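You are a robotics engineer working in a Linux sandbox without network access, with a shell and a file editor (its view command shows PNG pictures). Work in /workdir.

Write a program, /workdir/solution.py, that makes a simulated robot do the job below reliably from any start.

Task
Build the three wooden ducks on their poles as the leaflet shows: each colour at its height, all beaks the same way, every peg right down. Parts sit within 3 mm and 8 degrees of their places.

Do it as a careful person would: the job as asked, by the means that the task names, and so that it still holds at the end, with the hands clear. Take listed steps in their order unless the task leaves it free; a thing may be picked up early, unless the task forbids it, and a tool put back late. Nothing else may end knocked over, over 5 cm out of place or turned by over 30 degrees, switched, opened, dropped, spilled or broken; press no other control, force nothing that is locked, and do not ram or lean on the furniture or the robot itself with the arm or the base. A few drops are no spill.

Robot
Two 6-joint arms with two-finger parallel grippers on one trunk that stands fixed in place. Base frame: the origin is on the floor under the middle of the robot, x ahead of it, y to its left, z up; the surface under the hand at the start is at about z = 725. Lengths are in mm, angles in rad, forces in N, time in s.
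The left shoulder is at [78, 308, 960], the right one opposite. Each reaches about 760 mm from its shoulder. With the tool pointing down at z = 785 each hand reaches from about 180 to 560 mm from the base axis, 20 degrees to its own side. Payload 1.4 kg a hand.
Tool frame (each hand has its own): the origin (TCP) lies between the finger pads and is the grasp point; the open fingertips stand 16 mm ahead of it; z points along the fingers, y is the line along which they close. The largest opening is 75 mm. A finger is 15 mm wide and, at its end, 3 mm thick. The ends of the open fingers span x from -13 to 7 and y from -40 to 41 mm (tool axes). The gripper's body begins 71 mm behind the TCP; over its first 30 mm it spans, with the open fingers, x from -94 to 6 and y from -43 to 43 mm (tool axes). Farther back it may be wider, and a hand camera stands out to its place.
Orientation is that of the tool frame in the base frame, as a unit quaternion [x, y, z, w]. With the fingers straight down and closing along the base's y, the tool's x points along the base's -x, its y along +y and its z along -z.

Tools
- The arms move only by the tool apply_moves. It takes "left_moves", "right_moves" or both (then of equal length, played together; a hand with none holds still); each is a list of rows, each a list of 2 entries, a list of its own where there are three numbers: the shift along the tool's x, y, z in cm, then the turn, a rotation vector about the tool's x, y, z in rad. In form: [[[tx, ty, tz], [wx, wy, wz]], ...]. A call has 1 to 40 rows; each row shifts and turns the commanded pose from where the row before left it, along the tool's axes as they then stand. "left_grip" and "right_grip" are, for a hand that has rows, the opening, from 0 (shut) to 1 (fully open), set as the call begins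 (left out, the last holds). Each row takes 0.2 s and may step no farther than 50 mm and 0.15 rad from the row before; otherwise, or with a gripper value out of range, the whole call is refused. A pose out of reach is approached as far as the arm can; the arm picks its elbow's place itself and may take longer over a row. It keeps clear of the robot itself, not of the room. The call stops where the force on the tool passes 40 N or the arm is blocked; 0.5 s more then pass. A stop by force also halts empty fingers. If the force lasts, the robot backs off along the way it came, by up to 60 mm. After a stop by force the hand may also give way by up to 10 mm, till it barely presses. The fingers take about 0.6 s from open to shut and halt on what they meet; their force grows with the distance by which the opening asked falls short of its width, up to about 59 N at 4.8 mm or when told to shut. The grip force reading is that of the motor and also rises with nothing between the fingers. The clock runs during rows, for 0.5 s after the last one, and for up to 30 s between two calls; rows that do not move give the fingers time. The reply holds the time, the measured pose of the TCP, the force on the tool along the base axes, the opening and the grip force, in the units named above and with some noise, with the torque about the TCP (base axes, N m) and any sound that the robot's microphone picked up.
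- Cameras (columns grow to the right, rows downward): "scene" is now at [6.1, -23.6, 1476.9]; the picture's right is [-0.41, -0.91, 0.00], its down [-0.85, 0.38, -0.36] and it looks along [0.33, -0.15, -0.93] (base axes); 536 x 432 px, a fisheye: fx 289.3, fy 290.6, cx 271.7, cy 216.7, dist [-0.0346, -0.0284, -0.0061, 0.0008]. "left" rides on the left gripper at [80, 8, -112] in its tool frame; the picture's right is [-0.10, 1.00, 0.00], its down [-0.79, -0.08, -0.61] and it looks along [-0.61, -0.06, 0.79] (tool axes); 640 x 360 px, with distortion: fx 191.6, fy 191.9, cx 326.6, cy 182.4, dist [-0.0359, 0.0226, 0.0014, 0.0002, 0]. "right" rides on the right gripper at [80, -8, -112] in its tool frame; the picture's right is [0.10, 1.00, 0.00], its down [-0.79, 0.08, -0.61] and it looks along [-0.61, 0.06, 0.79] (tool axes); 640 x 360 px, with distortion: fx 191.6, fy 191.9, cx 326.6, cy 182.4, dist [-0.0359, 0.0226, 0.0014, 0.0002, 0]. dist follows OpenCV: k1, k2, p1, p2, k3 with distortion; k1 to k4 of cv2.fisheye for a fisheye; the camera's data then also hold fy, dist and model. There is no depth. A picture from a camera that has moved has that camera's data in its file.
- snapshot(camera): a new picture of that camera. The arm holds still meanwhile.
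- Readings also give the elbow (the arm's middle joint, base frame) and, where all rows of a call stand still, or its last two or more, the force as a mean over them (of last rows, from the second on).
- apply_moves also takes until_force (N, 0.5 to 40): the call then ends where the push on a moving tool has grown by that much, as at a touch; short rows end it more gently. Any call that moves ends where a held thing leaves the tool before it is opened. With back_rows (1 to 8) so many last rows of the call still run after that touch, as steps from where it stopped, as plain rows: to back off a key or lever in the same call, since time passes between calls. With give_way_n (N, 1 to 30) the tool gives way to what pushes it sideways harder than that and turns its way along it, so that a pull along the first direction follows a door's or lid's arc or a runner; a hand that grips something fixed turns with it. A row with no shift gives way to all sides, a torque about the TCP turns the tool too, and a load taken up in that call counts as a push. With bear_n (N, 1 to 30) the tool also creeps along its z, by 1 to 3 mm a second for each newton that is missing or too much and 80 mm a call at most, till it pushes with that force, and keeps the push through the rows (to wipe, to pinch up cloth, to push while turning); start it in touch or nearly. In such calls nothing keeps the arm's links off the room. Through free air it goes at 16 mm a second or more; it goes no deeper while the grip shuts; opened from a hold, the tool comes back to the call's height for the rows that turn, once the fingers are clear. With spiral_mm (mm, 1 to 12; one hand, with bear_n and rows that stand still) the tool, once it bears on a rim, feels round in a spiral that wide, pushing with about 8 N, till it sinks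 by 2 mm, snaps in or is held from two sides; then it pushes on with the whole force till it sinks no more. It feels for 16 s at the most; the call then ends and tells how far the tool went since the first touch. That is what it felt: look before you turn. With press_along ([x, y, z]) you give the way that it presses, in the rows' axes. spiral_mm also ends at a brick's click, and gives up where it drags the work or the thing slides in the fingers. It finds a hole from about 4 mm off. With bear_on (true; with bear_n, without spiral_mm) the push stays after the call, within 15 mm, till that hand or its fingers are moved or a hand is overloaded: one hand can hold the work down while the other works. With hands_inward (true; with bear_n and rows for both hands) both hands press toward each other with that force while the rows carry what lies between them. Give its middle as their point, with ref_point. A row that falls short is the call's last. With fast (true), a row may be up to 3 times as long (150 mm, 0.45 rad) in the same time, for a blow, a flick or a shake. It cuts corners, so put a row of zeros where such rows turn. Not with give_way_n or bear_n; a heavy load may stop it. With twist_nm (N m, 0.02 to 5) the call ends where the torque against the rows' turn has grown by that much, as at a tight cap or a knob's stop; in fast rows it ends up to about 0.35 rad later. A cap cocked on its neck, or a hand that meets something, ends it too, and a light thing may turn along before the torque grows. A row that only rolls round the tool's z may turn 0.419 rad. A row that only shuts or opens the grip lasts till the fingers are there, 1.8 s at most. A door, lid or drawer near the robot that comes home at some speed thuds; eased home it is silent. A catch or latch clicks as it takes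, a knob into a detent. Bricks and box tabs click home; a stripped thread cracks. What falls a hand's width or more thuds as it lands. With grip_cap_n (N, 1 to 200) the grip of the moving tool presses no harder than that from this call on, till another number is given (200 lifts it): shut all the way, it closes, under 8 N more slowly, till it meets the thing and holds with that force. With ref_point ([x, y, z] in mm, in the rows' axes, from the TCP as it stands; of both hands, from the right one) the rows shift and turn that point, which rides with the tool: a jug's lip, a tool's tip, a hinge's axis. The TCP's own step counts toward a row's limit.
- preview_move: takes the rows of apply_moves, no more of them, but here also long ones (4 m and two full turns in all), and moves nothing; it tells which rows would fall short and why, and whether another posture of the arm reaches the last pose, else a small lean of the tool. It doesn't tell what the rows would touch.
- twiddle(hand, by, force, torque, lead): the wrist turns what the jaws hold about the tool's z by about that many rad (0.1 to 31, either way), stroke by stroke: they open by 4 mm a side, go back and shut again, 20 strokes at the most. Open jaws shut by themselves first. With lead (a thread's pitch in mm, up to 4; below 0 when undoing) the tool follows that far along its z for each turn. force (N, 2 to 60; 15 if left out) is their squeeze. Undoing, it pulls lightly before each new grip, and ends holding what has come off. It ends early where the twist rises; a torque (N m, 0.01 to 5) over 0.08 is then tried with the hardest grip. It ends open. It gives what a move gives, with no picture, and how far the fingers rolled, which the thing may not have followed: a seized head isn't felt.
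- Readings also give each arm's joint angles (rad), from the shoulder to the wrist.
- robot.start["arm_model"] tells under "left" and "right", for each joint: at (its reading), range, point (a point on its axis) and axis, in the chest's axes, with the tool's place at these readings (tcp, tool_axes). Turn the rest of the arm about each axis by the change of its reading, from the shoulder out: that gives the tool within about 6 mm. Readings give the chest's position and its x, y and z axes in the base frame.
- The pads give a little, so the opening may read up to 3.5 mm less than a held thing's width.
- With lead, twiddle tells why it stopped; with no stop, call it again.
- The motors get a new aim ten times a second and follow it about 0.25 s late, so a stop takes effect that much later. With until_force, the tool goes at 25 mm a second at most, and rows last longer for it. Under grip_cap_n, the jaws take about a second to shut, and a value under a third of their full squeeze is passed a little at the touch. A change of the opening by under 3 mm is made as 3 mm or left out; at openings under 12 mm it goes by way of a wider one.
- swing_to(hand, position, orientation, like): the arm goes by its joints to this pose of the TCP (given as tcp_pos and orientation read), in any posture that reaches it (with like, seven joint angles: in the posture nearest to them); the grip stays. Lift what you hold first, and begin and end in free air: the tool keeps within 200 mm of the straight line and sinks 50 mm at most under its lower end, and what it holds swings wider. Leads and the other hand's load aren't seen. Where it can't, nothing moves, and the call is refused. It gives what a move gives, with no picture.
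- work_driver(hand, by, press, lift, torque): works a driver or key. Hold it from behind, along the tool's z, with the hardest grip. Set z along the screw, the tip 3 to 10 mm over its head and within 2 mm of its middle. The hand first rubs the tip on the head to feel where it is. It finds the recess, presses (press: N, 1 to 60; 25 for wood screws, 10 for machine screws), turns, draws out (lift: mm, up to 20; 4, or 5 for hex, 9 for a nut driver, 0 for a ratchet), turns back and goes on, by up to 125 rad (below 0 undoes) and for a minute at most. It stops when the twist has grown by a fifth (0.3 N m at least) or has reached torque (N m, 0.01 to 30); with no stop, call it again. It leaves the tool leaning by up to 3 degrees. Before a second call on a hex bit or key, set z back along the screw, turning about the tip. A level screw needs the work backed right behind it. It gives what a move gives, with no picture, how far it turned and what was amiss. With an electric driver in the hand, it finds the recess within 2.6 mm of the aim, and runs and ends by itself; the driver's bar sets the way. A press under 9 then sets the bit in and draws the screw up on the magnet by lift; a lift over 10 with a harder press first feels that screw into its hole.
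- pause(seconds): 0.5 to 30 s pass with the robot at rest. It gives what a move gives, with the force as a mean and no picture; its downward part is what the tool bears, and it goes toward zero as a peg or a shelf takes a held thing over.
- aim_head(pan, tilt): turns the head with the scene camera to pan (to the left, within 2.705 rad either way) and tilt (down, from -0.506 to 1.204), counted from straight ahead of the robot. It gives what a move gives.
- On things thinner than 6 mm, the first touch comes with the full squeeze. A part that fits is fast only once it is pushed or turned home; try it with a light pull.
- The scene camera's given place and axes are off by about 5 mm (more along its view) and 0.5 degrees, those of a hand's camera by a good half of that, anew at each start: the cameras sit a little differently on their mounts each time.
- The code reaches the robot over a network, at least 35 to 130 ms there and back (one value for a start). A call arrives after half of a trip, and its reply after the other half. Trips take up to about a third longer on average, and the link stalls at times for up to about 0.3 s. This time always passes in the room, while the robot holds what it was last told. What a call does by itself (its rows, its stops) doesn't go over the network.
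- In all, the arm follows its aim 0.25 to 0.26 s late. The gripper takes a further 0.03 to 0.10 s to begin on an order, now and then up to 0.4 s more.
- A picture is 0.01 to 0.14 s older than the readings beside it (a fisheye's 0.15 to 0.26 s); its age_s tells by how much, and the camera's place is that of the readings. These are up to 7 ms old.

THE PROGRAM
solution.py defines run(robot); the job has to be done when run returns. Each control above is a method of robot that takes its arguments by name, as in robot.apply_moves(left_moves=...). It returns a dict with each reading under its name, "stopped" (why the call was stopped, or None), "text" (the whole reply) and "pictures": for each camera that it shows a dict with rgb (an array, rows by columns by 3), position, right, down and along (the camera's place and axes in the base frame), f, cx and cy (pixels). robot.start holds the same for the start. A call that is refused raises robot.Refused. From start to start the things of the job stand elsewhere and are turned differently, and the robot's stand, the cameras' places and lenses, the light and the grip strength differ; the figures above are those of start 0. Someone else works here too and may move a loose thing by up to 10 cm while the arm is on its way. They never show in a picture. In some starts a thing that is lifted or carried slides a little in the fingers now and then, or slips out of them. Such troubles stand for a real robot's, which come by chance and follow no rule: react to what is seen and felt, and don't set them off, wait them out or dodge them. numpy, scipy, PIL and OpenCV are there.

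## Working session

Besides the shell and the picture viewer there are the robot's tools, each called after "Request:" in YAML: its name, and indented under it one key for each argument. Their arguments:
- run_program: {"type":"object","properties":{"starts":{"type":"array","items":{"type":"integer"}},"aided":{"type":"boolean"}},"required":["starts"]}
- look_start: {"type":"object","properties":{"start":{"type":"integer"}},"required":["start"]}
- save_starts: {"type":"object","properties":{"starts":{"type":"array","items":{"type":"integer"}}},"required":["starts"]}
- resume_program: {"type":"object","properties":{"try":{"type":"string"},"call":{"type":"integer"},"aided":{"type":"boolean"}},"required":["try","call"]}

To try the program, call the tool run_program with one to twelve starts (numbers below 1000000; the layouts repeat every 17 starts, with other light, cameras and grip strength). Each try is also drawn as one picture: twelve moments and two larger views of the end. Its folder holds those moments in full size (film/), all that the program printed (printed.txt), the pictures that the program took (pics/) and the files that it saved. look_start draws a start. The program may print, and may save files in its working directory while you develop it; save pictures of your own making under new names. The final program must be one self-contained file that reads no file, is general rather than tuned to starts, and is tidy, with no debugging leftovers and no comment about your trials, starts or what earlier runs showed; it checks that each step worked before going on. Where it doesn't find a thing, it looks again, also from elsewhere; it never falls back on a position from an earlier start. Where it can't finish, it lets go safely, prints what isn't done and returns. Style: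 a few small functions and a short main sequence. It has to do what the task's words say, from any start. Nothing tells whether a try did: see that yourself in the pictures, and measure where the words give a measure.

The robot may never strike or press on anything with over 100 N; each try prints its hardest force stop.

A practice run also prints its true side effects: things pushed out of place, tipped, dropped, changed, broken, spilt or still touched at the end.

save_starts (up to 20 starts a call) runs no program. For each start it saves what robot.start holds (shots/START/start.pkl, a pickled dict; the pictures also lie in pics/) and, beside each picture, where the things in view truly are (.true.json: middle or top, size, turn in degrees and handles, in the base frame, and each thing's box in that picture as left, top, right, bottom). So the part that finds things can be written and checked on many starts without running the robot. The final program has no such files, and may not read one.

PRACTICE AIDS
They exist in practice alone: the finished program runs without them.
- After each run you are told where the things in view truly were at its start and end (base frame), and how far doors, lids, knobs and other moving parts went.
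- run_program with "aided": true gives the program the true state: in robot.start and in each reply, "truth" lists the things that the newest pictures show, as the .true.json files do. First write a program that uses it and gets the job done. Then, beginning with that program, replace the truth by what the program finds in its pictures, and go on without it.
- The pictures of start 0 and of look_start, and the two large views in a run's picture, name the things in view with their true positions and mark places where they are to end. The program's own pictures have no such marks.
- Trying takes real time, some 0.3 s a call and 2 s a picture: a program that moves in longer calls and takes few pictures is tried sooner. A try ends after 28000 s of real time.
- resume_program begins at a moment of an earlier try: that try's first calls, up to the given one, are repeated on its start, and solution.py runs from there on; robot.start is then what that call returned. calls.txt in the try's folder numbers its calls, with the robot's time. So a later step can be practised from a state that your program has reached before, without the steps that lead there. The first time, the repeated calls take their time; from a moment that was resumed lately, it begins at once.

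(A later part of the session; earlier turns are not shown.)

```bash
cd /workdir && cat src/i_bench.py
```

```text
# ---------------------------------------------------------------- the robot at its bench

DUCKS = (("red", "short pole", STAND_HOLES[2]), ("blue", "middle pole", STAND_HOLES[0]), ("yellow", "long pole", STAND_HOLES[1]))
GROUND = box(np.arange(-195, 126, 30), np.arange(-450, 451, 30), [10])
IN_GRIP = shift(0, 0, FINGERTIP - 6)
ROLLS = np.radians((np.arange(0, 90, 3) + 45) % 90 - 45)
SEEN, MISSED, DOUBTED = 0.55, 0.25, 2


def note(*words):
    pass


class Part(Thing):
    """A part of the kit; it has a seat once it is set. While it is lost it has no pose, but a ghost in its last place."""

    def __init__(self, sort, tint):
        super().__init__(f"{tint} body" if sort == "body" else sort, KINDS[sort].shape)
        self.kind, self.tints = KINDS[sort], (tint, "orange" if sort == "head" else tint)
        self.seat, self.ghost, self.rolls = None, None, 0

    def depth_bias(self, camera):
        return 0.04 if self.parent and self.parent is camera.parent else 0.008


class Bench:
    """The robot's two arms and all that it knows about the things before it."""

    def __init__(self, robot):
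        self.robot, self.belief, self.rng = robot, Belief(), np.random.default_rng(0)
        self.arms = [Arm(robot, self.belief, "left", 1), Arm(robot, self.belief, "right", -1)]
        self.felt, self.stand, self.views = Thing("felt", FELT), Thing("stand", STAND), []
        self.racks = [Thing("rack", RACK, shift(place), self.felt) for place in RACKS_ON_BOARD]
        self.bounds = [Thing("trunk and sides", ROOM, np.eye(4)), Thing("leaflet", BEHIND, np.eye(4), self.felt)]
        self.clutter = Thing("clutter", CLUTTER, np.eye(4), self.felt)
        self.parts = ([Part(pole, "wood") for _, pole, _ in DUCKS[::-1]] + [Part("body", tint) for tint, _, _ in DUCKS]
                      + [Part("head", "white") for _ in DUCKS] + [Part("neck", "wood") for _ in DUCKS])

    def things(self):
        """What stands on the board or near it, as far as its place is known."""
        return [self.stand] + self.racks + [part for part in self.parts if part.pose is not None]

    def lost(self):
        return [part for part in self.parts if part.pose is None]

    def ghosts(self):
        return [part.ghost for part in self.lost() if part.ghost]

    def on(self, parent):
        """The parts that an arm holds, or that are set on a thing."""
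        return [part for part in self.parts if part.parent is parent]

    def obstacles(self, *without, balls=None, wary=False, under=None):
        """What a hand has to keep clear of; it may come near the top of a rod under the part that it sets."""
        things = [t for t in self.things() if t not in without and t.parent not in self.arms]
        if under in self.parts and under.kind.round:
            things[things.index(under)] = Thing("rod", under.shape, shift(-28 * Z) @ under.where())
        return Obstacles(self.felt.where(), things + self.bounds + self.ghosts() + [self.clutter] * wary, balls)

    def hands(self):
        return [thing for arm in self.arms for thing in arm.fingers + [arm.palm]]

    def other(self, arm):
        return self.arms[arm is self.arms[0]]

    def carried(self, arm, opening=0):
        """Balls, in the tool's frame, that cover a hand and what it holds."""
        return np.vstack([hand_balls(arm.side, max(arm.width, opening))] + [shape_balls(p.shape, p.pose) for p in self.on(arm)])

    def travel(self, arm, joints, opening=None):
        """Takes an arm to a posture by a clear way, and the other arm out of the way first."""
        self.park(self.other(arm))
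        self.follow_route(arm, joints, opening)

    def park(self, arm):
        if abs(arm.joints - arm.parking).max() > 0.2:
            self.follow_route(arm, arm.parking)

    def follow_route(self, arm, joints, opening=None):
        other = self.other(arm)
        obstacles = self.obstacles(balls=robot_balls(other, other.joints, self.carried(other)), wary=len(self.lost()) > 8)
        route = find_route(arm, joints, self.carried(arm, opening or 0), obstacles, self.rng)
        arm.play([q for q in route for _ in range(2)], opening)
        arm.sag, arm.sway = np.zeros(6), None
        self.allow_slip(arm)

    def reach(self, arm, pose, opening=None):
        self.travel(arm, arm.joints_for(pose)[0], opening)

    def allow_slip(self, arm, share=1.0):
        for part in self.on(arm):
            self.belief.loosen(part, share * np.array([0.4, 0.05, 0.4, 0.002, 0.02, 0.002]), inverse(part.pose) @ IN_GRIP)

    def fit(self, extra, coarse=False):
        """Fits what is known to the newest pictures; tells how well they then show each thing."""
        fixed, solids = [self.felt, self.stand] + self.racks, self.things() + self.hands()
        links = [self.belief.seen_from(view.camera, self.felt)[1][3:] for view in self.views]
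        if coarse or max(np.diag(link @ self.belief.cov @ link.T).max() for link in links) > 0.006 ** 2:
            self.belief.absorb(self.views, fixed, solids, by_felt=True)
        outlines = self.belief.absorb(self.views, [self.felt] + self.things() + list(extra), solids)
        return {thing: agreement(seen) for thing, seen in outlines.items()}

    def second_guess(self, thing, before):
        """Goes back to an earlier state and allows for a greater error in a thing that fits badly."""
        if thing is self.felt:
            self.belief.restore(before)
            for view in self.views:
                self.belief.loosen(view.camera.parent, np.r_[[0.008] * 6, [0] * 6, [3] * 3, [0.004] * 3])
        elif thing is self.stand or thing.seat is not None:
            self.belief.restore(before)
            self.belief.loosen(thing, [4, 4, 0, 0, 0, 0.03] if thing is self.stand else [0.5, 0.5, 3, 0.03, 0.03, 0.05])
        else:
            held = thing.parent in self.arms
            pivot = thing.parent.where() @ IN_GRIP @ turn(X, np.pi / 2) if held else shift(thing.middle())
            rolling = thing.kind.round and abs(pivot[:3, 2] @ thing.where()[:3, 2]) > 0.9
            pose = best_nearby(self.views, thing.shape, thing.where(), pivot, np.zeros(1) if rolling else degrees(-50, 51, 2))
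            moved = thing.pose @ inverse(thing.where()) @ pose
            self.belief.restore(before)
            thing.pose = moved
            self.belief.loosen(thing, [1, 1, 0.5, 0.02, 0.02, 0.03], inverse(pose) @ pivot)

    def unroll(self, part, views):
        """Turns a rod about its axis till its square pegs fit these pictures and the last ones."""
        blockers = [(t.shape, t.where(), t.blur) for t in self.things() if t is not part]
        part.rolls = 0.75 * part.rolls + np.sum([[peg_fit(view, part.shape, pose, view.hands + blockers) for view in views]
                                                 for pose in part.where() @ turn(Z, ROLLS)], 1)
        best = part.rolls.argmax()
        if abs(ROLLS[best]) > 0.1 and part.rolls[best] > 1.1 * part.rolls[0] + 0.05:
            note("      roll", part.name, "%.0f" % np.degrees(ROLLS[best]), "%.2f -> %.2f" % (part.rolls[0], part.rolls[best]))
            self.belief.spin(part, turn(Z, ROLLS[best]))
            self.belief.loosen(part, [0.2, 0.2, 0, 0, 0, 0.04])
            part.rolls = np.roll(part.rolls, -best)

    def look(self, arms, *watched, extra=()):
        """Takes a picture with each of these arms, learns from them and tells how well they show each thing."""
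        self.views = [arm.photograph() for arm in arms]
        self.belief.loosen(self.stand, [0.1, 0.1, 0, 0, 0, 0.0007])
        before = self.belief.copy()
        scores = self.fit(extra)
        for thing in (self.felt, self.stand, *watched):
            if scores[thing] < 0.68:
                kept = self.belief.copy()
                self.second_guess(thing, before)
                start, again = self.belief.copy(), self.fit(extra, thing in (self.felt, self.stand))
                note("      again", thing.name, "%.2f -> %.2f" % (scores[thing], again[thing]))
                if again[thing] > max(scores[thing] + 0.1, 0.4) and np.nansum([again[t] - scores[t] for t in scores]) > 0:
                    before, scores = start, again
                else:
                    self.belief.restore(kept)
        for view in self.views:
            view.pose, view.hands = view.camera.where(), [(t.shape, t.where(), t.blur) for t in self.hands()]
        for part in self.parts:
            if part in watched and part.kind.round and part.seat is None and scores[part] > 0.4:
                self.unroll(part, self.views)
        for thing in self.things():
            near = min(np.linalg.norm(thing.middle() - view.pose[:3, 3]) for view in self.views) < 350
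            thing.misses = 0 if scores[thing] > SEEN else thing.misses + (near and scores[thing] < MISSED)
        return scores

    def survey(self, points, *watched):
        """Looks down on points of the room, from a new side each time; gives the pictures."""
        views, seen, count = [], np.zeros(len(points)), 2 + len(points) // 30
        left = round(count * np.mean(points[:, 1] > 0))
        for arm in self.arms[:1] * left + self.arms[1:] * (count - left):
            needs = np.exp(-seen) * (1 + 3 * ramp(arm.side * points[:, 1], -50, 50))
            postures = overlooks(arm, points, needs, [v.pose[:3, 3] for v in views], self.obstacles(wary=True), self.rng)
            for joints in itertools.islice(postures, 4):
                with contextlib.suppress(NoWay):
                    self.travel(arm, joints, None if self.on(arm) else 75)
                    self.look([arm], *watched, extra=[] if self.on(arm) else arm.fingers)
                    views += self.views
                    blockers = [(t.shape, t.where(), 0) for t in self.things() if t not in watched]
                    seen += clarity(views[-1].pose, points) * views[-1].clear(points, blockers)
                    break
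        return views

    def find_stand(self):
        """Finds the stand with the head's camera, and the felt too if it is not known yet."""
        for pan, tilt in ((0, 1.1), (0.25, 1.0), (-0.25, 1.0), (0, 0.85)):
            self.robot.aim_head(pan=pan, tilt=tilt)
            self.robot.pause(seconds=0.5)
            view, belief = View(self.robot.snapshot(camera="scene")["pictures"]["scene"]), Belief()
            view.camera, felt = Thing("camera", None, view.pose), Thing("felt", FELT, find_block(view, FELT_Z, FELT))
            stand = Thing("stand", STAND, None if felt.pose is None else find_block(view, FELT_Z + 15, STAND, felt.pose))
            if stand.pose is not None:
                belief.reset(felt, [8, 8, 0, 0, 0, 0.03])
                belief.reset(stand, [8, 8, 0, 0, 0, 0.05])
                belief.absorb([view], [felt, stand], [stand], by_felt=True)
                if self.felt.pose is None:
                    self.felt.pose = felt.pose
                    self.belief.reset(self.felt, [1, 1, 0, 0, 0, 0.003])
                self.stand.pose, self.stand.misses = self.felt.pose @ inverse(felt.pose) @ stand.pose, 0
                self.belief.reset(self.stand, [4, 4, 0, 0, 0, 0.02])
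                return
        raise Mishap("the board with the stand was not found")

    def seek(self, views, least):
        """Seeks the lost parts in pictures; gives the spots where one may lie that shows less clearly than least."""
        places, found, spots = resting_places(self.felt.where(), self.stand.where()), [], []
        for name, alike in itertools.groupby(self.lost(), lambda part: part.name):
            alike = list(alike)
            finder = Finder(views, self.felt.where(), self.things(), alike[0])
            holes = [rack.where() @ shift(0, y, RACK_HEIGHT) for rack in self.racks for y in RACK_HOLES if "pole" in name]
            holes += [base.where() @ seat for wanted, base, seat in self.open_seats() if wanted == name and self.ghosts()]
            fits = [finder.refine(pose) for pose in holes]
            if sum(score > 0.72 for score, _ in fits) < len(alike):
                fits += [finder.refine(pose) for pose in itertools.islice(finder.guesses(places), 9 * len(alike) + 3)]
            found += [(score, pose, alike, finder) for score, pose in fits if score > 0.3]
        for score, pose, alike, finder in sorted(found, key=lambda row: -row[0]):
            if alike and finder.fits_in(pose, self.things()):
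                if score > least:
                    part = alike.pop()
                    part.pose, part.misses, part.rolls = pose, 0, 0
                    self.belief.reset(part, [1, 1, 0.7, 0.02, 0.02, 0.04], shift(part.shape.centre))
                    if part.kind.round:
                        self.unroll(part, finder.sights(part.middle()[None])[0])
                    note("  found", part.name, "%.2f" % score, part.middle(), "%.2f" % part.pose[2, 2])
                else:
                    spots.append(apply(pose, alike[0].shape.centre))
        return np.array(spots[:3 * len(self.lost())]).reshape(-1, 3)

    def lose(self, part):
        """Forgets where a part is, and all that is set on it."""
        for above in self.on(part):
            self.lose(above)
        note("  LOST", part.name)
        drop = (FELT_Z - part.middle()[2]) * (part.parent in self.arms)
        part.ghost = Thing("ghost", part.shape, shift(0, 0, drop) @ part.where())
        part.pose = part.parent = part.seat = None

    def check(self, things):
        """Looks at things again, and gives up those that are not where they should be."""
        for thing in things:
            thing.misses = DOUBTED
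        for thing in things:
            for _ in range(2):
                if thing.misses >= DOUBTED and thing.pose is not None:
                    self.survey(thing.middle()[None], thing)
                if thing is self.stand and thing.misses >= DOUBTED:
                    for arm in self.arms:
                        self.park(arm)
                    self.find_stand()
                    self.survey(thing.middle()[None])
                    break
                if thing.misses > DOUBTED + 1:
                    break
            if thing.misses >= DOUBTED and thing.pose is not None and thing is not self.stand:
                self.lose(thing)

    def find_parts(self):
        """Makes sure of the things in doubt and seeks the lost parts: near where they were, then all over the bench."""
        ground, views, points = apply(self.felt.where(), GROUND), [], None
        for least in (0.58, 0.45, 0.58, 0.45, 0.42):
            self.check([t for t in self.things() if t.misses >= DOUBTED and t not in self.racks and t.parent not in self.arms])
            if self.lost():
                if points is None:
                    lasts = np.array([ghost.middle() for ghost in self.ghosts()]).reshape(-1, 3)
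                    points = np.vstack([ground[(cdist(ground[:, :2], lasts[:, :2]) < 130).any(1)], lasts])
                views += self.survey(points if len(points) else ground)
                spots = self.seek(views, least)
                points = spots if least > 0.5 else ground

    def open_seats(self):
        """The seats that are free, in the leaflet's order: the name of the part, its base and the seat on that."""
        seats = []
        for tint, pole, y in DUCKS:
            base, seat = self.stand, shift(0, y, STAND_HEIGHT) @ turn(Z, np.pi / 2)
            for level, name in enumerate((pole, f"{tint} body", "neck", "head")):
                if not (above := [part for part in self.on(base) if part.name == name]):
                    seats.append((level, name, base, seat))
                    break
                base, seat = above[0], above[0].kind.socket
        return [row[1:] for row in sorted(seats, key=lambda row: row[0])]
```

```bash
cd /workdir && cat src/j_work.py
```

```text
# ---------------------------------------------------------------- handling the parts

TOUCH, SQUEEZE, PRESS = 7, 55, 1.2
SEATED = 1.8, 0.15
PATIENCE = 8


def squared_up(pose, kind, grip):
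    """A part's pose in the tool's frame, once the closing fingers have turned it flat and pushed it to the middle."""
    closing, middle = kind.grips[grip][:3, 1], apply(kind.grips[grip] @ IN_GRIP, 0 * X)
    if kind.round:
        closing, middle = unit(pose[1, :3] * (1, 1, 0)), middle * Z
    middle_now = apply(pose, middle)
    squaring = Rotation.align_vectors([Y], [pose[:3, :3] @ closing])[0].as_rotvec()
    return shift(middle_now * (1, 0, 1)) @ turn(squaring) @ shift(-middle_now) @ pose


def strays(planned, pose, distance, angle):
    step = step_between(planned, pose)
    return np.linalg.norm(step[:3]) > distance or np.linalg.norm(step[3:]) > angle


class Builder(Bench):
    """Takes up the parts, lays them down and sets them."""

    def pick(self, arm, part, skew, grip):
        """Grips a part and lifts it."""
        kind, planned = part.kind, part.middle()
        relative, width = kind.skewed(np.eye(4)[None])[0, skew] @ kind.grips[grip], kind.widths[grip]
        if kind.round:
            fixed = shift(-planned) @ part.where() @ relative

        def target(distance):
            """Round parts are gripped the same way however they turn out to be rolled."""
            if not kind.round:
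                return backed_off(part.where() @ relative, distance)
            swing = Rotation.align_vectors([part.where()[:3, 2]], [(fixed @ inverse(relative))[:3, 2]])[0].as_rotvec()
            return backed_off(shift(part.middle()) @ turn(swing) @ fixed, distance)

        def look():
            if self.look([arm], part)[part] < MISSED:
                part.misses = DOUBTED
                raise Mishap(f"the {part.name} is not where it was")
            if strays(goal, target(0), 6, 0.2):
                raise Mishap(f"the {part.name} has moved")

        goal = target(0)
        self.reach(arm, target(APPROACH), width + PICK_MARGIN + SKEW_MARGIN * abs(kind.skews[skew]))
        look()
        back = arm.run_up(target(0), (target(25) - target(0))[:3, 3])
        arm.stroke(target(20), back, 0.8)
        look()
        for attempt in range(5):
            arm.stroke(target(0), back, 0.6)
            look()
            miss = step_between(target(0) @ IN_GRIP, arm.where() @ IN_GRIP)
            note("  grasp miss", miss[:3], np.degrees(miss[3:]))
            if np.linalg.norm(miss[:3]) < 2.0 + attempt / 2:
                break
        else:
            raise Mishap(f"the fingers did not get to the {part.name}")
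        arm.grip(0, grip_cap_n=TOUCH)
        arm.grip(0, grip_cap_n=SQUEEZE)
        note("  width", arm.width, width)
        if not -4.5 < arm.width - width < 2.5:
            part.misses = DOUBTED
            arm.grip(width + PICK_MARGIN)
            raise Mishap(f"the fingers did not close on the {part.name}")
        self.belief.hang(part, arm)
        part.pose, part.seat, arm.hold = squared_up(part.pose, kind, grip), None, arm.width
        self.belief.loosen(part, np.array([0.6, 0.3, 0.6, 0.012, 0.03, 0.012]) * (1 + 6 * abs(kind.skews[skew])),
                           inverse(part.pose) @ IN_GRIP)
        self.belief.loosen(part, [0, 0, 0, 0, 0, 0.04 * kind.round])
        self.look([arm], part)
        arm.glide(shift(0, 0, LIFT) @ arm.where())

    def put_down(self, arm, part, stop, rest):
        """Lays the held part down at a stop, from which it comes to lie in a resting pose."""
        goal = stop @ inverse(part.pose)
        self.reach(arm, shift(0, 0, LIFT) @ goal)
        self.look([arm], part)
        tool = stop @ inverse(part.pose)
        if strays(goal, tool, 6, 0.15):
            raise Mishap(f"the {part.name} has slid in the fingers")
        arm.stroke(shift(0, 0, 12) @ tool, arm.run_up(tool, 20 * Z), 0.8)
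        self.look([arm], part)
        arm.glide(shift(0, 0, FELT_Z - 2 - apply(part.where(), part.shape.corners)[:, 2].min()) @ arm.where(), 3)
        self.look([arm], part)
        note("  lowest", apply(part.where(), part.shape.corners)[:, 2].min())
        part.pose, part.parent = shift((part.where() - stop)[:3, 3] * (1, 1, 0)) @ rest, None
        self.belief.reset(part, [3, 3, 1, 0.03, 0.03, 0.05], shift(part.shape.centre))
        self.let_go(arm)
        part.misses = DOUBTED

    def lay_aside(self, arm, part):
        """Lays the held part down wherever there is room."""
        kind, obstacles = part.kind, self.obstacles()
        rests = np.vstack([free_rests(kind, self.felt.where(), obstacles, self.rng) for _ in range(5)])
        stops = kind.lowered(kind.skewed(rests), FELT_Z + 2)
        costs = tool_costs(arm, stops @ inverse(part.pose), arm.width + 3, obstacles) + abs(kind.skews)
        if not np.isfinite(costs.min()):
            raise NoWay(f"there is no place to lay the {part.name} down")
        best = np.unravel_index(costs.argmin(), costs.shape)
        self.put_down(arm, part, stops[best], rests[best[0]])

    def let_go(self, arm):
        arm.grip(arm.width + RELEASE_MARGIN)
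        arm.glide(backed_off(arm.where(), APPROACH))

    def post_lookout(self, arm, point, tools, base):
        """Brings the other arm's camera where it sees a point, clear of an arm that works at these tool poses."""
        other = self.other(arm)
        middles, radii = robot_balls(arm, arm.joints_for(np.array(tools))[0], self.carried(arm, arm.width + RELEASE_MARGIN))
        obstacles = self.obstacles(balls=(middles.reshape(-1, 3), np.tile(radii, len(tools))))
        screens = self.obstacles(base, balls=(middles[0], radii))
        eye = (tools[0] @ arm.camera.pose)[:3, 3]
        for joints in itertools.islice(lookouts(other, point, eye, obstacles, screens, self.rng), 4):
            with contextlib.suppress(NoWay):
                self.follow_route(other, joints, 75)
                note("  lookout", other.camera.where()[:3, 3] - point, "own", eye - point)
                return [other, arm]
        note("  NO LOOKOUT")
        return [arm]

    def insert(self, arm, part, base, seat):
        """Sets the held part into its seat on a base."""
        peg = part.kind.peg

        def place():
            """The seat, turned halfway from how its base stands to how the leaflet has it."""
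            pose = base.where() @ seat
            return pose @ turn(step_between(pose, self.stand.where() @ turn(Z, np.pi / 2))[3:] / 2)

        def target(gap):
            return shift(0, 0, peg + gap) @ place() @ turn(Z, roll) @ inverse(part.pose)

        def offset():
            """From the place where the peg meets the hole to the part."""
            return (part.where() - base.where() @ seat)[:3, 3] - peg * Z

        def twist():
            return np.degrees(step_between(base.where() @ seat, part.where())[3:])

        def landing():
            """How far from where it should the peg would land."""
            return np.linalg.norm(offset() + offset()[2] * slant - search)

        def look():
            scores = self.look(eyes, part, *self.chain(base))
            if scores[part] < 0.4 or scores[base] < MISSED:
                base.misses, part.misses = DOUBTED * (scores[base] < MISSED), part.misses + 1
                raise Mishap(f"the {part.name} or its seat is not where it should be")
            if strays(goal, place() @ inverse(part.pose), 10, 0.17):
                raise Mishap(f"the {part.name} has slid in the fingers, or its seat has moved")

        goal, roll = place() @ inverse(part.pose), 0
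        self.reach(arm, target(LIFT - peg))
        eyes = self.post_lookout(arm, place()[:3, 3], [target(3), target(-peg), target(45), backed_off(target(-peg), APPROACH)], base)
        look()
        give, drift = arm.give(apply(part.where(), 0 * X))
        slant, run_up = drift / -drift[2], give * 14 / drift[2]
        note("  drift", drift)
        arm.stroke(shift(-12 * slant) @ target(0), run_up)
        look()
        for attempt, roll in enumerate((0, 0, 0, 0.15, -0.15, 0)):
            search = self.rng.normal(0, 0.25 * max(attempt - 1, 0), 3) * (1, 1, 0)
            self.settle(base)
            for k in range(8):
                arm.stroke(shift(search - 3.5 * slant) @ target(0), run_up, 0.6 if attempt + k < 2 else 0.35)
                if landing() < 0.7 + 0.1 * k and offset()[2] > 0.5:
                    look()
                    if landing() < 0.8 + 0.1 * k:
                        break
            note("  hover", k, offset(), offset() + offset()[2] * slant, twist())
            arm.lean_on(give * (PRESS + offset()[2] / -drift[2]))
            note("    lean", offset())
            for radius in (2, 3, 3):
                if offset()[2] < -3.5:
                    break
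                arm.stir(shift(search) @ target(0), give * PRESS, radius)
                note("    stir", offset())
            self.shake(arm, base)
            look()
            note("    seen", offset(), twist())
            for _ in range(2):
                if offset()[2] > -2.5 or np.linalg.norm(offset()[:2]) > 4.5:
                    break
                arm.stir(shift(0, 0, -peg - offset()[2]) @ arm.where(), give * PRESS, 1.5, 2)
                note("  pressed", offset())
                arm.stir(arm.where(), give * 0.2, 1)
                self.shake(arm, base)
                look()
                note("  seat", offset(), twist(), arm.force)
                if offset()[2] < -0.65 * peg and np.linalg.norm(offset()[:2]) < 4.5:
                    return self.leave(arm, part, base, seat, eyes)
        self.belief.loosen(part, [1, 1, 1, 0.01, 0.01, 0.05])
        self.belief.loosen(self.stand, [1, 1, 0, 0, 0, 0.01])
        raise Mishap(f"the {part.name} does not go in")

    def leave(self, arm, part, base, seat, eyes):
        """Lets a part go in its seat and sees that it stays there, right down."""
        self.belief.hang(part, base)
        part.seat = seat
        self.settle(part)
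        self.belief.loosen(part, [0, 0, 2, 0, 0, 0.03])
        self.let_go(arm)
        score = self.look(eyes, part)[part]
        note("  after %.2f" % score, step_between(seat, part.pose) * (1, 1, 1, 57, 57, 57))
        if score > SEEN and not strays(seat, part.pose, *SEATED):
            return self.settle(part)
        self.belief.hang(part, self.felt)
        part.seat, part.misses = None, DOUBTED

    def chain(self, thing):
        """A set part and the parts under it."""
        return [] if thing is self.stand else [thing] + self.chain(thing.parent)

    def shake(self, arm, base):
        """Allows for what a push does to the grip, the joints under it and the stand."""
        self.allow_slip(arm)
        for part in self.chain(base):
            self.belief.loosen(part, [0.15, 0.15, 0.1, 0.015, 0.015, 0.02])
        self.belief.loosen(self.stand, [0.4, 0.4, 0, 0, 0, 0.004])

    def settle(self, thing):
        """Left alone, the parts stand upright on their shoulders; only their turn in the holes stays."""
        for part in self.chain(thing):
            part.pose = part.seat @ turn(Z, np.clip(heading(inverse(part.seat) @ part.pose), -0.07, 0.07))
            self.belief.reset(part, [0.2, 0.2, 0.2, 0.003, 0.003, 0.02])

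    def count_in(self):
        """Counts as set each loose part that is seen right down in its seat."""
        for name, base, seat in self.open_seats():
            for part in self.loose(name):
                for twin in part.kind.twins:
                    if part.parent not in self.arms and not strays(base.where() @ seat, part.where() @ twin, *SEATED):
                        self.belief.hang(part, base)
                        part.pose, part.seat = part.pose @ twin, seat
                        self.settle(part)
                        return self.count_in()

    def loose(self, name):
        return [part for part in self.parts if part.name == name and part.pose is not None and part.seat is None]

    def take_up(self, plan, parts):
        """Picks the one of these parts that is the easiest to bring to the plan's seat."""
        for level in range(4):
            (cost, *how), part = min(((plan.best_pick(p.where(), self.obstacles(p)), p) for p in parts), key=lambda row: row[0][0])
            if cost < 2.5 + 1.5 * level or (level > 1 and np.isfinite(cost)):
                arm, skew, grip = how
                note("PICK", part.name, arm.name, "cost %.1f level %d skew %.2f" % (cost, level, part.kind.skews[skew]),
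                     "at", part.kind.grips[grip][:3, 3], "z", (part.where() @ part.kind.grips[grip])[:3, 2], "call", self.robot.calls)
                self.pick(arm, part, skew, grip)
                return part
            plan.extend(free_rests(plan.kind, self.felt.where(), plan.obstacles, self.rng))
        raise NoWay(f"the {parts[0].name} cannot be brought to its place")

    def bring(self, name, base, seat):
        """Takes a part of this name one stage on: to its seat, or to a place where it can be gripped better."""
        parts, held = self.loose(name), [part for arm in self.arms for part in self.on(arm)]
        if held and (held[0] not in parts or held[0].misses >= DOUBTED):
            return self.lay_aside(held[0].parent, held[0])
        if not parts:
            raise Mishap(f"no {name} was found")
        plan = Plan(self.arms, parts[0].kind, base.where() @ seat, self.obstacles(*parts[:len(parts) == 1], under=base))
        part = held[0] if held else self.take_up(plan, parts)
        arm, plan.obstacles = part.parent, self.obstacles(under=base)
        for level in range(4):
            costs = plan.stop_costs(arm, inverse(part.pose)[None], arm.width + 1)[:, 0]
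            if np.isfinite(costs.min()):
                break
            plan.extend(free_rests(plan.kind, self.felt.where(), plan.obstacles, self.rng))
        else:
            return self.lay_aside(arm, part)
        best = costs.argmin()
        note("TO", best, "cost %.1f" % costs[best], plan.stops[best][:3, 3], "z", (plan.stops[best] @ inverse(part.pose))[:3, 2], "call", self.robot.calls)
        if plan.rests[best] is not None:
            return self.put_down(arm, part, plan.stops[best], plan.rests[best])
        self.belief.spin(part, inverse(part.kind.twins[best]))
        self.insert(arm, part, base, seat)

    def recover(self):
        """After a mishap: notes what has left the fingers, and lifts the hands clear."""
        reply = self.robot.pause(seconds=0.5)
        for arm in self.arms:
            arm.read(reply)
            if not arm.aim_known:
                with contextlib.suppress(self.robot.Refused):
                    arm.swing(arm.joints_for(shift(0, 0, 10) @ arm.where())[0])
            for part in self.on(arm):
                if arm.width < arm.hold - 5:
                    self.lose(part)
                    arm.grip(40)
            if self.felt.pose is not None and min(self.obstacles().gaps(*robot_balls(arm, arm.joints, self.carried(arm)))) < 10:
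                arm.glide(shift(0, 0, 30) @ arm.where() if self.on(arm) else backed_off(arm.where(), 30))
        for part in self.parts:
            if part.seat is not None:
                self.settle(part)

    def work(self):
        """Does the next piece of the work; tells whether all is done and has been seen so."""
        if self.felt.pose is None:
            self.find_stand()
        self.find_parts()
        self.count_in()
        if self.open_seats():
            self.bring(*self.open_seats()[0])
            return False
        self.check(self.parts)
        return not self.open_seats()

    def withdraw(self):
        """Lays down what is still held and takes the hands away."""
        for arm in self.arms:
            for part in self.on(arm):
                self.lay_aside(arm, part)
            self.park(arm)
        return True

    def persist(self, step):
        """Repeats a step, through mishaps, till it is done or no more parts get set."""
        most, idle, troubled = 0, 0, False
        while idle < PATIENCE:
            try:
                if troubled:
                    troubled = False
                    self.recover()
                if step():
                    return
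            except (Mishap, self.robot.Refused) as mishap:
                print(f"Trying again: {mishap}")
                note("MISHAP", mishap, "call", self.robot.calls)
                troubled = True
            count = sum(part.seat is not None for part in self.parts)
            most, idle = max(most, count), 0 if count > most else idle + 1


def run(robot):
    builder = Builder(robot)
    for arm in builder.arms:
        arm.swing(arm.joints)
        arm.play([arm.parking])
    builder.persist(builder.work)
    builder.persist(builder.withdraw)
    for name, _, _ in builder.open_seats():
        print(f"Not done: the {name} and what goes on it")
```

```bash
cd /workdir && cat sol_build.py | head -20; echo ----; cat dry.py fdry.sh replay.py t34.py; cat ov.py zo.py
```

```text
import sys;sys.path.insert(0,'/workdir')
from exp import *
def run(robot):
    w=W(Rec(robot));w.top=build(w)
    for a in w.arms: w.travel(a,a.parking)
----
# planner feasibility without a robot
from t29 import *
import lib
class Stub:
    calls=0
def dry(run):
    lib.ROOM=ROOM
    _,d=get(run);b=Builder(Fake(run));b.robot=Stub;b.felt.pose=d['felt'];b.stand.pose=d['stand'];out=[]
    for t in d['truth']:
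        n=t['name'].replace('duck ','');p=[p for p in b.lost() if p.name==n][0];c=t['centre'].copy()
        R=turn(Z,np.radians(t['yaw']+180))@(ON_LEFT if t['tilt']>80 else UPRIGHT)
        if 5<t['tilt']<80:
            r=apply(inverse(d['felt']),c);o=Y*np.sign(r[1]) if abs(r[1])-410>abs(r[0])-145 else X*np.sign(r[0]);R=turn(np.cross(Z,o),np.radians(t['tilt']))@R
        p.pose=shift(c)@R@shift(-p.shape.centre)
        low=apply(p.pose,p.shape.corners)[:,2].min()
        if low<725: p.pose=shift(0,0,725-low)@p.pose
    def play(a,path,opening=None,**k):
        a.joints=a.aim=np.array(path[-1]);a.pose=tool_pose(a.side,a.joints)
        if opening: a.width=opening
    Arm.play=play
    for a in b.arms: a.play([a.parking])
    def pick(arm,part,skew,grip):
        k=part.kind;T=part.where()@k.skewed(np.eye(4)[None])[0,skew]@k.grips[grip]
        b.reach(arm,backed_off(T,APPROACH),k.widths[grip]+PICK_MARGIN);part.parent=arm;part.pose=inverse(k.grips[grip]);arm.width=k.widths[grip]-1;arm.play([arm.joints_for(shift(0,0,LIFT)@T)[0]])
    def put(arm,part,stop,rest):
        b.reach(arm,shift(0,0,LIFT)@stop@inverse(part.pose));arm.play([arm.joints_for(backed_off(stop@inverse(part.pose),APPROACH))[0]],arm.width+12);part.parent=None;part.pose=rest
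    def ins(arm,part,base,seat):
        T=lambda g:shift(0,0,part.kind.peg+g)@base.where()@seat@inverse(part.pose);peg=part.kind.peg
        gap=b.obstacles(base).gaps(*robot_balls(arm,arm.joints_for(T(-peg))[0],hand_balls(arm.side,arm.width)))[1]
        b.reach(arm,T(LIFT-peg));e=b.post_lookout(arm,(base.where()@seat)[:3,3],[T(3),T(-peg),T(45),backed_off(T(-peg),APPROACH)],base)
        out.append('g%d'%gap*int(gap<15)+('' if len(e)>1 else ' NOLOOK'));arm.play([arm.joints_for(backed_off(T(-peg),APPROACH))[0]],arm.width+12);part.parent=base;part.pose=part.seat=seat
    b.pick,b.put_down,b.insert=pick,put,ins;b.allow_slip=lambda a:0
    b.belief.spin=lambda p,tw: setattr(p,'pose',p.pose@tw)
    def nt(*w):
        if w[0]=='PICK': out.append(' '+w[1][0]+w[1].split()[-1][0]+w[2][0].upper()+w[3].split()[1]+('h%d'%min(w[5][2],KINDS[w[1]].socket[2,3]-w[5][2]) if 'long' in w[1] else ''))
    lib.note=nt;t0=time.time();fails=0
    while b.open_seats() and fails<3 and len(out)<80:
        try: b.bring(*b.open_seats()[0])
        except Mishap as e: out.append(' !!'+str(e));fails+=1
    print(run[-2:],'%ds'%(time.time()-t0),''.join(out),flush=True)
for k in sys.argv[1:]: dry(RUNS[int(k)])
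export OMP_NUM_THREADS=1 OPENBLAS_NUM_THREADS=1; (timeout 550 python3 dry.py 0 1 2 3 4 5 6 > v/o1.txt 2>v/e1.txt & timeout 550 python3 dry.py 7 8 9 10 11 12 > v/o2.txt 2>v/e2.txt; wait); cat v/o1.txt v/o2.txt; tail -qn 4 v/e1.txt v/e2.txt
import lib
from lib import *
class Fake:
    def __init__(s,run):
        s.shots=[pickle.load(open(f,'rb')) for f in sorted(glob.glob(glob.glob(f'/workdir/runs/{run}*')[0]+'/shot*.pkl'))]
        first={c:[p for p in s.shots if p['cam']==c][0] for c in('left','right')}
        s.start={k:v for c in first for k,v in first[c]['read'].items() if k.startswith(c)};s.start['pictures']=first;s.n=0
    def aim_head(s,**k): pass
    def pause(s,**k): pass
    def snapshot(s,camera):
        p=s.shots[s.n];assert p['cam']==camera;s.n+=1;return {'pictures':{camera:p}}
def begin(run):
    r=Fake(run);b=Bench(r);b.find_stand()
    while r.shots[r.n]['cam']=='scene': r.n+=1
    return b
def step(b):
    p=b.robot.shots[b.robot.n]
    for a in b.arms: a.read(p['read'])
    a=b.arms[p['cam']=='right'];return a,b.look([a],extra=a.fingers)
def truth(b):
    """true things, carried into the believed frame"""
    tr={}
    for p in b.robot.shots:
        for t in p['truth'] or []:
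            if any(w in t['name'] for w in('pole','duck neck','duck head','body')): tr[t['name'],tuple(np.round(np.array(t['centre'])/20))]=t
    out=[]
    for t in tr.values():
        if all(np.linalg.norm(np.subtract(t['centre'],o['centre']))>8 for o in out): out.append(t)
    c=[t for t in out if 'long pole' in t['name']][0]['centre'];M=b.felt.where()@shift(-c[0]-100,-c[1]-340,-734)
    return [dict(t,centre=apply(M,t['centre'])) for t in out]
RUNS=['026_start20']+[os.path.basename(d) for d in sorted(glob.glob('/workdir/runs/027*'))]
from t29 import *
lib.note=print
def survey(run,n):
    b=begin(run);views=[]
    while b.robot.n<n: step(b);views+=b.views
    return b,views
b,views=survey('028',14)
t0=time.time();print(b.seek(views,0.58));print(time.time()-t0)
import sys,cv2,glob,numpy as np
from plot import tile
# ov.py run idxs scale [x0 y0 x1 y1 cols] (coordinates in the original picture)
d=glob.glob(f'/workdir/runs/{sys.argv[1]}*')[0];sc=float(sys.argv[3])/2
b=[2*int(v) for v in sys.argv[4:8]] if len(sys.argv)>7 else [0,0,1280,864];ims=[]
for i in sys.argv[2].split(','):
    im=cv2.resize(cv2.imread(f'{d}/o{int(i):03d}.jpg')[b[1]:b[3],b[0]:b[2]],None,fx=sc,fy=sc,interpolation=cv2.INTER_AREA if sc<1 else cv2.INTER_CUBIC);cv2.putText(im,i,(5,22),0,.7,(0,255,255),2);ims.append(im)
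tile(ims,min(len(ims),int(sys.argv[8]) if len(sys.argv)>8 else 2))
# zo.py run idxs name [size scale cols]: zoom on a thing's frame origin, raw and overlay
from lib import *
d=glob.glob(f'/workdir/runs/{sys.argv[1]}*')[0];R={r['i']:r for r in pickle.load(open(d+'/rec.pkl','rb'))};name=sys.argv[3]
size,sc,cols=[int(v) for v in sys.argv[4:7]] if len(sys.argv)>4 else (60,6,4);ims=[]
def shape(n): return STAND if n=='stand' else RACK if n=='rack' else BODY if 'body' in n else KINDS[n].shape
for i in map(int,sys.argv[2].split(',')):
    r=R[i];p=load(sys.argv[1],i);v=View(p);v.pose=r['cam'];v.hands=[(s,q,1) for s,q in zip([FINGERS[-1],FINGERS[1],PALM]*2,r['hands'])]
    T=[Thing(n,shape(n),q) for n,q,_,_ in r['things']];c=[(q,pa) for n,q,pa,_ in r['things'] if n==name];c=([q for q,pa in c if pa in('left','right')] or [q for q,pa in c])[0]
    u=v.project(c[:3,3]);ov=draw(v,T,T,sc);raw=cv2.resize(p['rgb'][:,:,::-1],None,fx=sc,fy=sc,interpolation=cv2.INTER_CUBIC)
    for im in (raw,ov):
        im=cv2.getRectSubPix(im,(size*sc,size*sc),tuple(map(float,(u+.5)*sc-.5)));cv2.putText(im,str(i),(5,22),0,.7,(0,255,255),2);ims.append(im)
tile(ims,cols)
```

Request:
run_program:
  starts: [5,8,2,3,6,4]
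  aided: true

```text
start 5: the program ran to its end; ended at 457 s after 203 calls; force stops 0; side effects: none; picture: runs/032_start5/film.png
truly, at the start (base frame, mm): short pole middle [350.0, -245.0, 783.0], turned -90.0 degrees; red duck body middle [474.0, 271.0, 750.0], turned -127.0 degrees; duck neck middle [293.0, -103.0, 753.0], turned 77.0 degrees; duck head middle [394.0, 413.0, 743.0], turned 144.0 degrees; long pole middle [350.0, -305.0, 813.0], turned -90.0 degrees; yellow duck body middle [338.0, 148.0, 750.0], turned -42.0 degrees; duck neck middle [315.0, -333.0, 762.0], turned -79.0 degrees; duck head middle [460.0, 439.0, 743.0], turned -160.0 degrees; middle pole middle [350.0, -185.0, 798.0], turned -90.0 degrees; blue duck body middle [323.0, 288.0, 750.0], turned 16.0 degrees; duck neck middle [478.0, -386.0, 753.0], turned -39.0 degrees; duck head middle [333.0, 429.0, 743.0], turned -81.0 degrees; walnut stand middle [460.0, 35.0, 749.0], turned -90.0 degrees; duck kit board middle [450.0, 35.0, 736.0], turned -90.0 degrees
truly, at the end (base frame, mm): short pole middle [460.0, 132.0, 799.0], turned 0.0 degrees; red duck body middle [460.0, 126.0, 850.0], turned -90.0 degrees; duck neck middle [293.0, -103.0, 753.0], turned 77.0 degrees; duck head middle [394.0, 413.0, 743.0], turned 144.0 degrees; long pole middle [460.0, 35.0, 829.0], turned -1.0 degrees; yellow duck body middle [338.0, 148.0, 750.0], turned -42.0 degrees; duck neck middle [315.0, -333.0, 762.0], turned -79.0 degrees; duck head middle [460.0, 439.0, 743.0], turned -160.0 degrees; middle pole middle [460.0, -62.0, 814.0], turned 0.0 degrees; blue duck body middle [323.0, 288.0, 750.0], turned 16.0 degrees; duck neck middle [478.0, -386.0, 753.0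], turned -39.0 degrees; duck head middle [333.0, 429.0, 743.0], turned -81.0 degrees; ginger sweet carton left flap middle [574.0, -730.0, 941.0], turned to 100.0 degrees (shut 0.0, open 108.0)
truly, parts that move: ginger sweet carton left flap turns from 0 (shut) to 108 (open) degrees: 100 at the start, 100 to 100 on the way, 100 at the end; ginger sweet carton back flap turns from 0 (shut) to 108 (open) degrees: 106 at the start, 106 to 106 on the way, 106 at the end
Trying again: the right arm did not get there: it fell short
Trying again: the right arm did not get there: it fell short
Trying again: the right arm did not get there: it fell short
Trying again: the right arm did not get there: it fell short
Trying again: the right arm did not get there: it fell short
Trying again: the right arm did not get there: it fell short
Trying again: the right arm did not get there: it fell short
Trying again: the right arm did not get there: it fell short
Not done: the blue body and what goes on it
Not done: the yellow body and what goes on it
Not done: the neck and what goes on it

start 8: the program ran to its end; ended at 1441 s after 601 calls; force stops 0; side effects: sotdae neck2 is still touched; picture: runs/032_start8/film.png
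truly, at the start (base frame, mm): short pole middle [400.0, -295.0, 783.0], turned -90.0 degrees; red duck body middle [489.0, 284.0, 750.0], turned 175.0 degrees; duck neck middle [359.0, -34.0, 762.0], turned -19.0 degrees; duck head middle [342.0, 242.0, 734.0], turned -100.0 degrees; long pole middle [400.0, -355.0, 813.0], turned -90.0 degrees; yellow duck body middle [384.0, 67.0, 750.0], turned 0.0 degrees; duck neck middle [534.0, -357.0, 762.0], turned -134.0 degrees; duck head middle [359.0, 333.0, 743.0], turned -118.0 degrees; middle pole middle [400.0, -235.0, 798.0], turned -90.0 degrees; blue duck body middle [494.0, 222.0, 750.0], turned -15.0 degrees; duck neck middle [369.0, -432.0, 753.0], turned 27.0 degrees; duck head middle [388.0, 173.0, 743.0], turned 27.0 degrees; walnut stand middle [510.0, -15.0, 749.0], turned -90.0 degrees; duck kit board middle [500.0, -15.0, 736.0], turned -90.0 degrees
truly, at the end (base frame, mm): short pole middle [510.0, 82.0, 799.0], turned -90.0 degrees; red duck body middle [510.0, 76.0, 850.0], turned -90.0 degrees; duck neck middle [303.0, -44.0, 732.0], turned -147.0 degrees; duck head middle [342.0, 242.0, 734.0], turned -100.0 degrees; long pole middle [510.0, -15.0, 829.0], turned -88.0 degrees; yellow duck body middle [510.0, -21.0, 910.0], turned -88.0 degrees; duck neck middle [509.0, 102.0, 876.0], turned -179.0 degrees; duck head middle [359.0, 333.0, 743.0], turned -118.0 degrees; middle pole middle [510.0, -112.0, 814.0], turned -90.0 degrees; duck neck middle [262.0, -326.0, 882.0], turned 165.0 degrees; duck head middle [388.0, 173.0, 743.0], turned 27.0 degrees; duck kit board middle [500.0, -15.0, 736.0], turned -90.0 degrees; walnut stand middle [510.0, -15.0, 749.0], turned -90.0 degrees
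truly, parts that move: ginger sweet carton back flap turns from 0 (shut) to 108 (open) degrees: 106 at the start, 106 to 106 on the way, 106 at the end; ginger sweet carton left flap turns from 0 (shut) to 108 (open) degrees: 100 at the start, 100 to 100 on the way, 100 at the end
Trying again: the neck has moved
Trying again: the neck is not where it was
Trying again: the neck or its seat is not where it should be
Trying again: there is no place to lay the neck down
Trying again: there is no place to lay the neck down
Trying again: there is no place to lay the neck down
Trying again: there is no place to lay the neck down
Trying again: there is no place to lay the neck down
Trying again: there is no place to lay the neck down
Trying again: there is no place to lay the neck down
Trying again: there is no place to lay the neck down
Trying again: there is no place to lay the neck down
Trying again: there is no place to lay the neck down
Trying again: there is no place to lay the neck down
Trying again: there is no place to lay the neck down
Trying again: there is no place to lay the neck down
Trying again: there is no place to lay the neck down
Not done: the blue body and what goes on it
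Not done: the neck and what goes on it
Not done: the head and what goes on it

start 2: the program ran to its end; ended at 1835 s after 763 calls; force stops 0; side effects: none; picture: runs/032_start2/film.png
truly, at the start (base frame, mm): short pole middle [450.0, -245.0, 783.0], turned -90.0 degrees; red duck body middle [382.0, 79.0, 736.0], turned 90.0 degrees; duck neck middle [447.0, -114.0, 762.0], turned 158.0 degrees; duck head middle [456.0, 356.0, 743.0], turned -112.0 degrees; long pole middle [450.0, -305.0, 813.0], turned -90.0 degrees; yellow duck body middle [389.0, 218.0, 741.0], turned 96.0 degrees; duck neck middle [465.0, -361.0, 762.0], turned 18.0 degrees; duck head middle [387.0, 434.0, 738.0], turned 13.0 degrees; middle pole middle [450.0, -185.0, 798.0], turned -90.0 degrees; blue duck body middle [586.0, 286.0, 750.0], turned 3.0 degrees; duck neck middle [493.0, -212.0, 762.0], turned 146.0 degrees; duck head middle [395.0, 345.0, 734.0], turned -105.0 degrees; walnut stand middle [560.0, 35.0, 749.0], turned -90.0 degrees; duck kit board middle [550.0, 35.0, 736.0], turned -90.0 degrees
truly, at the end (base frame, mm): short pole middle [559.0, 131.0, 799.0], turned -90.0 degrees; red duck body middle [430.0, -16.0, 745.0], turned 89.0 degrees; duck neck middle [447.0, -115.0, 762.0], turned 158.0 degrees; duck head middle [456.0, 355.0, 743.0], turned -112.0 degrees; long pole middle [560.0, 34.0, 829.0], turned -88.0 degrees; yellow duck body middle [389.0, 218.0, 741.0], turned 96.0 degrees; duck neck middle [465.0, -362.0, 762.0], turned 18.0 degrees; duck head middle [382.0, 433.0, 734.0], turned 0.0 degrees; middle pole middle [560.0, -63.0, 814.0], turned -91.0 degrees; blue duck body middle [586.0, 286.0, 750.0], turned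 3.0 degrees; duck neck middle [493.0, -213.0, 762.0], turned 146.0 degrees; duck head middle [395.0, 345.0, 734.0], turned -105.0 degrees
truly, parts that move: ginger sweet carton back flap turns from 0 (shut) to 108 (open) degrees: 106 at the start, 106 to 106 on the way, 106 at the end; ginger sweet carton left flap turns from 0 (shut) to 108 (open) degrees: 100 at the start, 100 to 100 on the way, 100 at the end; ginger sweet carton right flap turns from 0 (shut) to 108 (open) degrees: 98 at the start, 98 to 98 on the way, 98 at the end
Trying again: the left arm did not get there: it fell short
Trying again: the left arm did not get there: it fell short
Trying again: the left arm did not get there: it fell short
Trying again: the red body does not go in
Trying again: the left arm did not get there: it fell short
Trying again: the red body does not go in
Trying again: the red body does not go in
Trying again: the red body does not go in
Trying again: the red body does not go in
Not done: the red body and what goes on it
Not done: the blue body and what goes on it
Not done: the yellow body and what goes on it

start 3: the program ran to its end; ended at 933 s after 404 calls; force stops 0; side effects: sotdae neck0 is still touched; picture: runs/032_start3/film.png
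truly, at the start (base frame, mm): short pole middle [450.0, -395.0, 783.0], turned -90.0 degrees; red duck body middle [403.0, -10.0, 750.0], turned -147.0 degrees; duck neck middle [399.0, -352.0, 753.0], turned 12.0 degrees; duck head middle [487.0, 178.0, 743.0], turned -158.0 degrees; long pole middle [450.0, -455.0, 813.0], turned -90.0 degrees; yellow duck body middle [590.0, 113.0, 750.0], turned 57.0 degrees; duck neck middle [540.0, -517.0, 762.0], turned 103.0 degrees; duck head middle [591.0, 256.0, 743.0], turned -159.0 degrees; middle pole middle [450.0, -335.0, 798.0], turned -90.0 degrees; blue duck body middle [479.0, 69.0, 750.0], turned -177.0 degrees; duck neck middle [577.0, -423.0, 741.0], turned 82.0 degrees; duck head middle [394.0, 272.0, 734.0], turned 94.0 degrees; duck kit board middle [550.0, -115.0, 736.0], turned -90.0 degrees; walnut stand middle [560.0, -115.0, 749.0], turned -90.0 degrees
truly, at the end (base frame, mm): short pole middle [560.0, -18.0, 799.0], turned -90.0 degrees; red duck body middle [559.0, -24.0, 850.0], turned -90.0 degrees; duck neck middle [561.0, 3.0, 922.0], turned 0.0 degrees; duck head middle [487.0, 178.0, 743.0], turned -158.0 degrees; long pole middle [560.0, -115.0, 829.0], turned -90.0 degrees; yellow duck body middle [560.0, -121.0, 910.0], turned -89.0 degrees; duck head middle [591.0, 256.0, 743.0], turned -159.0 degrees; middle pole middle [560.0, -212.0, 814.0], turned -90.0 degrees; blue duck body middle [559.0, -218.0, 880.0], turned -90.0 degrees; duck head middle [394.0, 272.0, 734.0], turned 94.0 degrees; walnut stand middle [560.0, -115.0, 749.0], turned -90.0 degrees; duck kit board middle [550.0, -115.0, 736.0], turned -90.0 degrees; wooden ducks leaflet middle [848.0, 139.0, 858.0], turned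 -97.0 degrees
truly, parts that move: ginger sweet carton back flap turns from 0 (shut) to 108 (open) degrees: 106 at the start, 106 to 106 on the way, 106 at the end; ginger sweet carton left flap turns from 0 (shut) to 108 (open) degrees: 100 at the start, 100 to 100 on the way, 100 at the end
Trying again: the yellow body has slid in the fingers
Trying again: the neck has slid in the fingers, or its seat has moved
Trying again: there is no place to lay the neck down
Trying again: there is no place to lay the neck down
Trying again: there is no place to lay the neck down
Trying again: there is no place to lay the neck down
Trying again: there is no place to lay the neck down
Trying again: there is no place to lay the neck down
Trying again: there is no place to lay the neck down
Trying again: there is no place to lay the neck down
Trying again: there is no place to lay the neck down
Trying again: there is no place to lay the neck down
Trying again: there is no place to lay the neck down
Trying again: there is no place to lay the neck down
Trying again: there is no place to lay the neck down
Trying again: there is no place to lay the neck down
Trying again: there is no place to lay the neck down
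Trying again: there is no place to lay the neck down
Not done: the neck and what goes on it
Not done: the neck and what goes on it
Not done: the neck and what goes on it

start 6: the program ran to its end; ended at 1309 s after 567 calls; force stops 0; side effects: none; picture: runs/032_start6/film.png
truly, at the start (base frame, mm): short pole middle [400.0, -195.0, 783.0], turned -90.0 degrees; red duck body middle [387.0, 464.0, 750.0], turned 104.0 degrees; duck neck middle [397.0, -24.0, 762.0], turned 81.0 degrees; duck head middle [504.0, 416.0, 743.0], turned -97.0 degrees; long pole middle [400.0, -255.0, 813.0], turned -90.0 degrees; yellow duck body middle [519.0, 313.0, 750.0], turned 29.0 degrees; duck neck middle [327.0, -177.0, 732.0], turned -84.0 degrees; duck head middle [391.0, 267.0, 743.0], turned 23.0 degrees; middle pole middle [400.0, -135.0, 798.0], turned -90.0 degrees; blue duck body middle [338.0, 186.0, 746.0], turned -119.0 degrees; duck neck middle [479.0, -323.0, 762.0], turned 81.0 degrees; duck head middle [441.0, 508.0, 739.0], turned -76.0 degrees; duck kit board middle [500.0, 85.0, 736.0], turned -90.0 degrees; walnut stand middle [510.0, 85.0, 749.0], turned -90.0 degrees
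truly, at the end (base frame, mm): short pole middle [509.0, 182.0, 799.0], turned -90.0 degrees; red duck body middle [509.0, 176.0, 850.0], turned -89.0 degrees; duck neck middle [509.0, 202.0, 876.0], turned -179.0 degrees; duck head middle [508.0, 211.0, 903.0], turned -89.0 degrees; long pole middle [510.0, 85.0, 829.0], turned 2.0 degrees; yellow duck body middle [510.0, 79.0, 910.0], turned -88.0 degrees; duck neck middle [509.0, 104.0, 936.0], turned -88.0 degrees; duck head middle [511.0, 17.0, 933.0], turned -92.0 degrees; middle pole middle [510.0, -12.0, 814.0], turned -1.0 degrees; blue duck body middle [510.0, -18.0, 880.0], turned -91.0 degrees; duck neck middle [511.0, 7.0, 906.0], turned 89.0 degrees; duck head middle [509.0, 114.0, 963.0], turned -88.0 degrees
truly, parts that move: ginger sweet carton back flap turns from 0 (shut) to 108 (open) degrees: 106 at the start, 106 to 106 on the way, 106 at the end; ginger sweet carton left flap turns from 0 (shut) to 108 (open) degrees: 100 at the start, 100 to 100 on the way, 100 at the end
Trying again: the right arm did not get there: it fell short
Trying again: the right arm did not get there: it fell short
Trying again: the right arm did not get there: it fell short
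Trying again: the right arm did not get there: it fell short
Trying again: the yellow body is not where it was
Trying again: the neck has slid in the fingers, or its seat has moved

start 4: the program ran to its end; ended at 2445 s after 930 calls; force stops 0; side effects: none; picture: runs/032_start4/film.png
truly, at the start (base frame, mm): short pole middle [500.0, -395.0, 783.0], turned -90.0 degrees; red duck body middle [440.0, 196.0, 746.0], turned -179.0 degrees; duck neck middle [627.0, -285.0, 762.0], turned 23.0 degrees; duck head middle [576.0, 307.0, 739.0], turned 118.0 degrees; long pole middle [500.0, -455.0, 813.0], turned -90.0 degrees; yellow duck body middle [564.0, 87.0, 750.0], turned 68.0 degrees; duck neck middle [629.0, -378.0, 762.0], turned 32.0 degrees; duck head middle [495.0, 280.0, 743.0], turned -97.0 degrees; middle pole middle [500.0, -335.0, 798.0], turned -90.0 degrees; blue duck body middle [493.0, -117.0, 750.0], turned 106.0 degrees; duck neck middle [517.0, -510.0, 762.0], turned 61.0 degrees; duck head middle [632.0, 281.0, 743.0], turned -16.0 degrees; duck kit board middle [600.0, -115.0, 736.0], turned -90.0 degrees; walnut stand middle [610.0, -115.0, 749.0], turned -90.0 degrees
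truly, at the end (base frame, mm): short pole middle [609.0, -19.0, 799.0], turned -90.0 degrees; red duck body middle [609.0, -25.0, 850.0], turned -89.0 degrees; duck neck middle [609.0, -193.0, 906.0], turned 1.0 degrees; duck head middle [577.0, 309.0, 738.0], turned 121.0 degrees; long pole middle [610.0, -116.0, 829.0], turned -90.0 degrees; yellow duck body middle [609.0, -122.0, 910.0], turned -90.0 degrees; duck neck middle [609.0, 1.0, 876.0], turned 91.0 degrees; duck head middle [495.0, 280.0, 743.0], turned -97.0 degrees; middle pole middle [610.0, -213.0, 814.0], turned -89.0 degrees; blue duck body middle [610.0, -219.0, 880.0], turned -89.0 degrees; duck neck middle [499.0, -491.0, 751.0], turned -6.0 degrees; duck head middle [632.0, 281.0, 743.0], turned -16.0 degrees
truly, parts that move: ginger sweet carton back flap turns from 0 (shut) to 108 (open) degrees: 106 at the start, 106 to 106 on the way, 106 at the end; ginger sweet carton left flap turns from 0 (shut) to 108 (open) degrees: 100 at the start, 100 to 100 on the way, 100 at the end
Trying again: the left arm did not get there: stopped in row 8 (left hand): the held thing left the tool; the commanded pose is now the measured one
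Trying again: the neck or its seat is not where it should be
Trying again: the neck or its seat is not where it should be
Trying again: the right arm did not get there: it fell short
Trying again: the neck is not where it was
Trying again: no neck was found
Trying again: the neck is not where it was
Trying again: no neck was found
Trying again: the neck cannot be brought to its place
Trying again: the neck cannot be brought to its place
Trying again: the neck cannot be brought to its place
Trying again: the neck cannot be brought to its place
Trying again: the neck cannot be brought to its place
Not done: the neck and what goes on it
Not done: the head and what goes on it
Not done: the head and what goes on it
```

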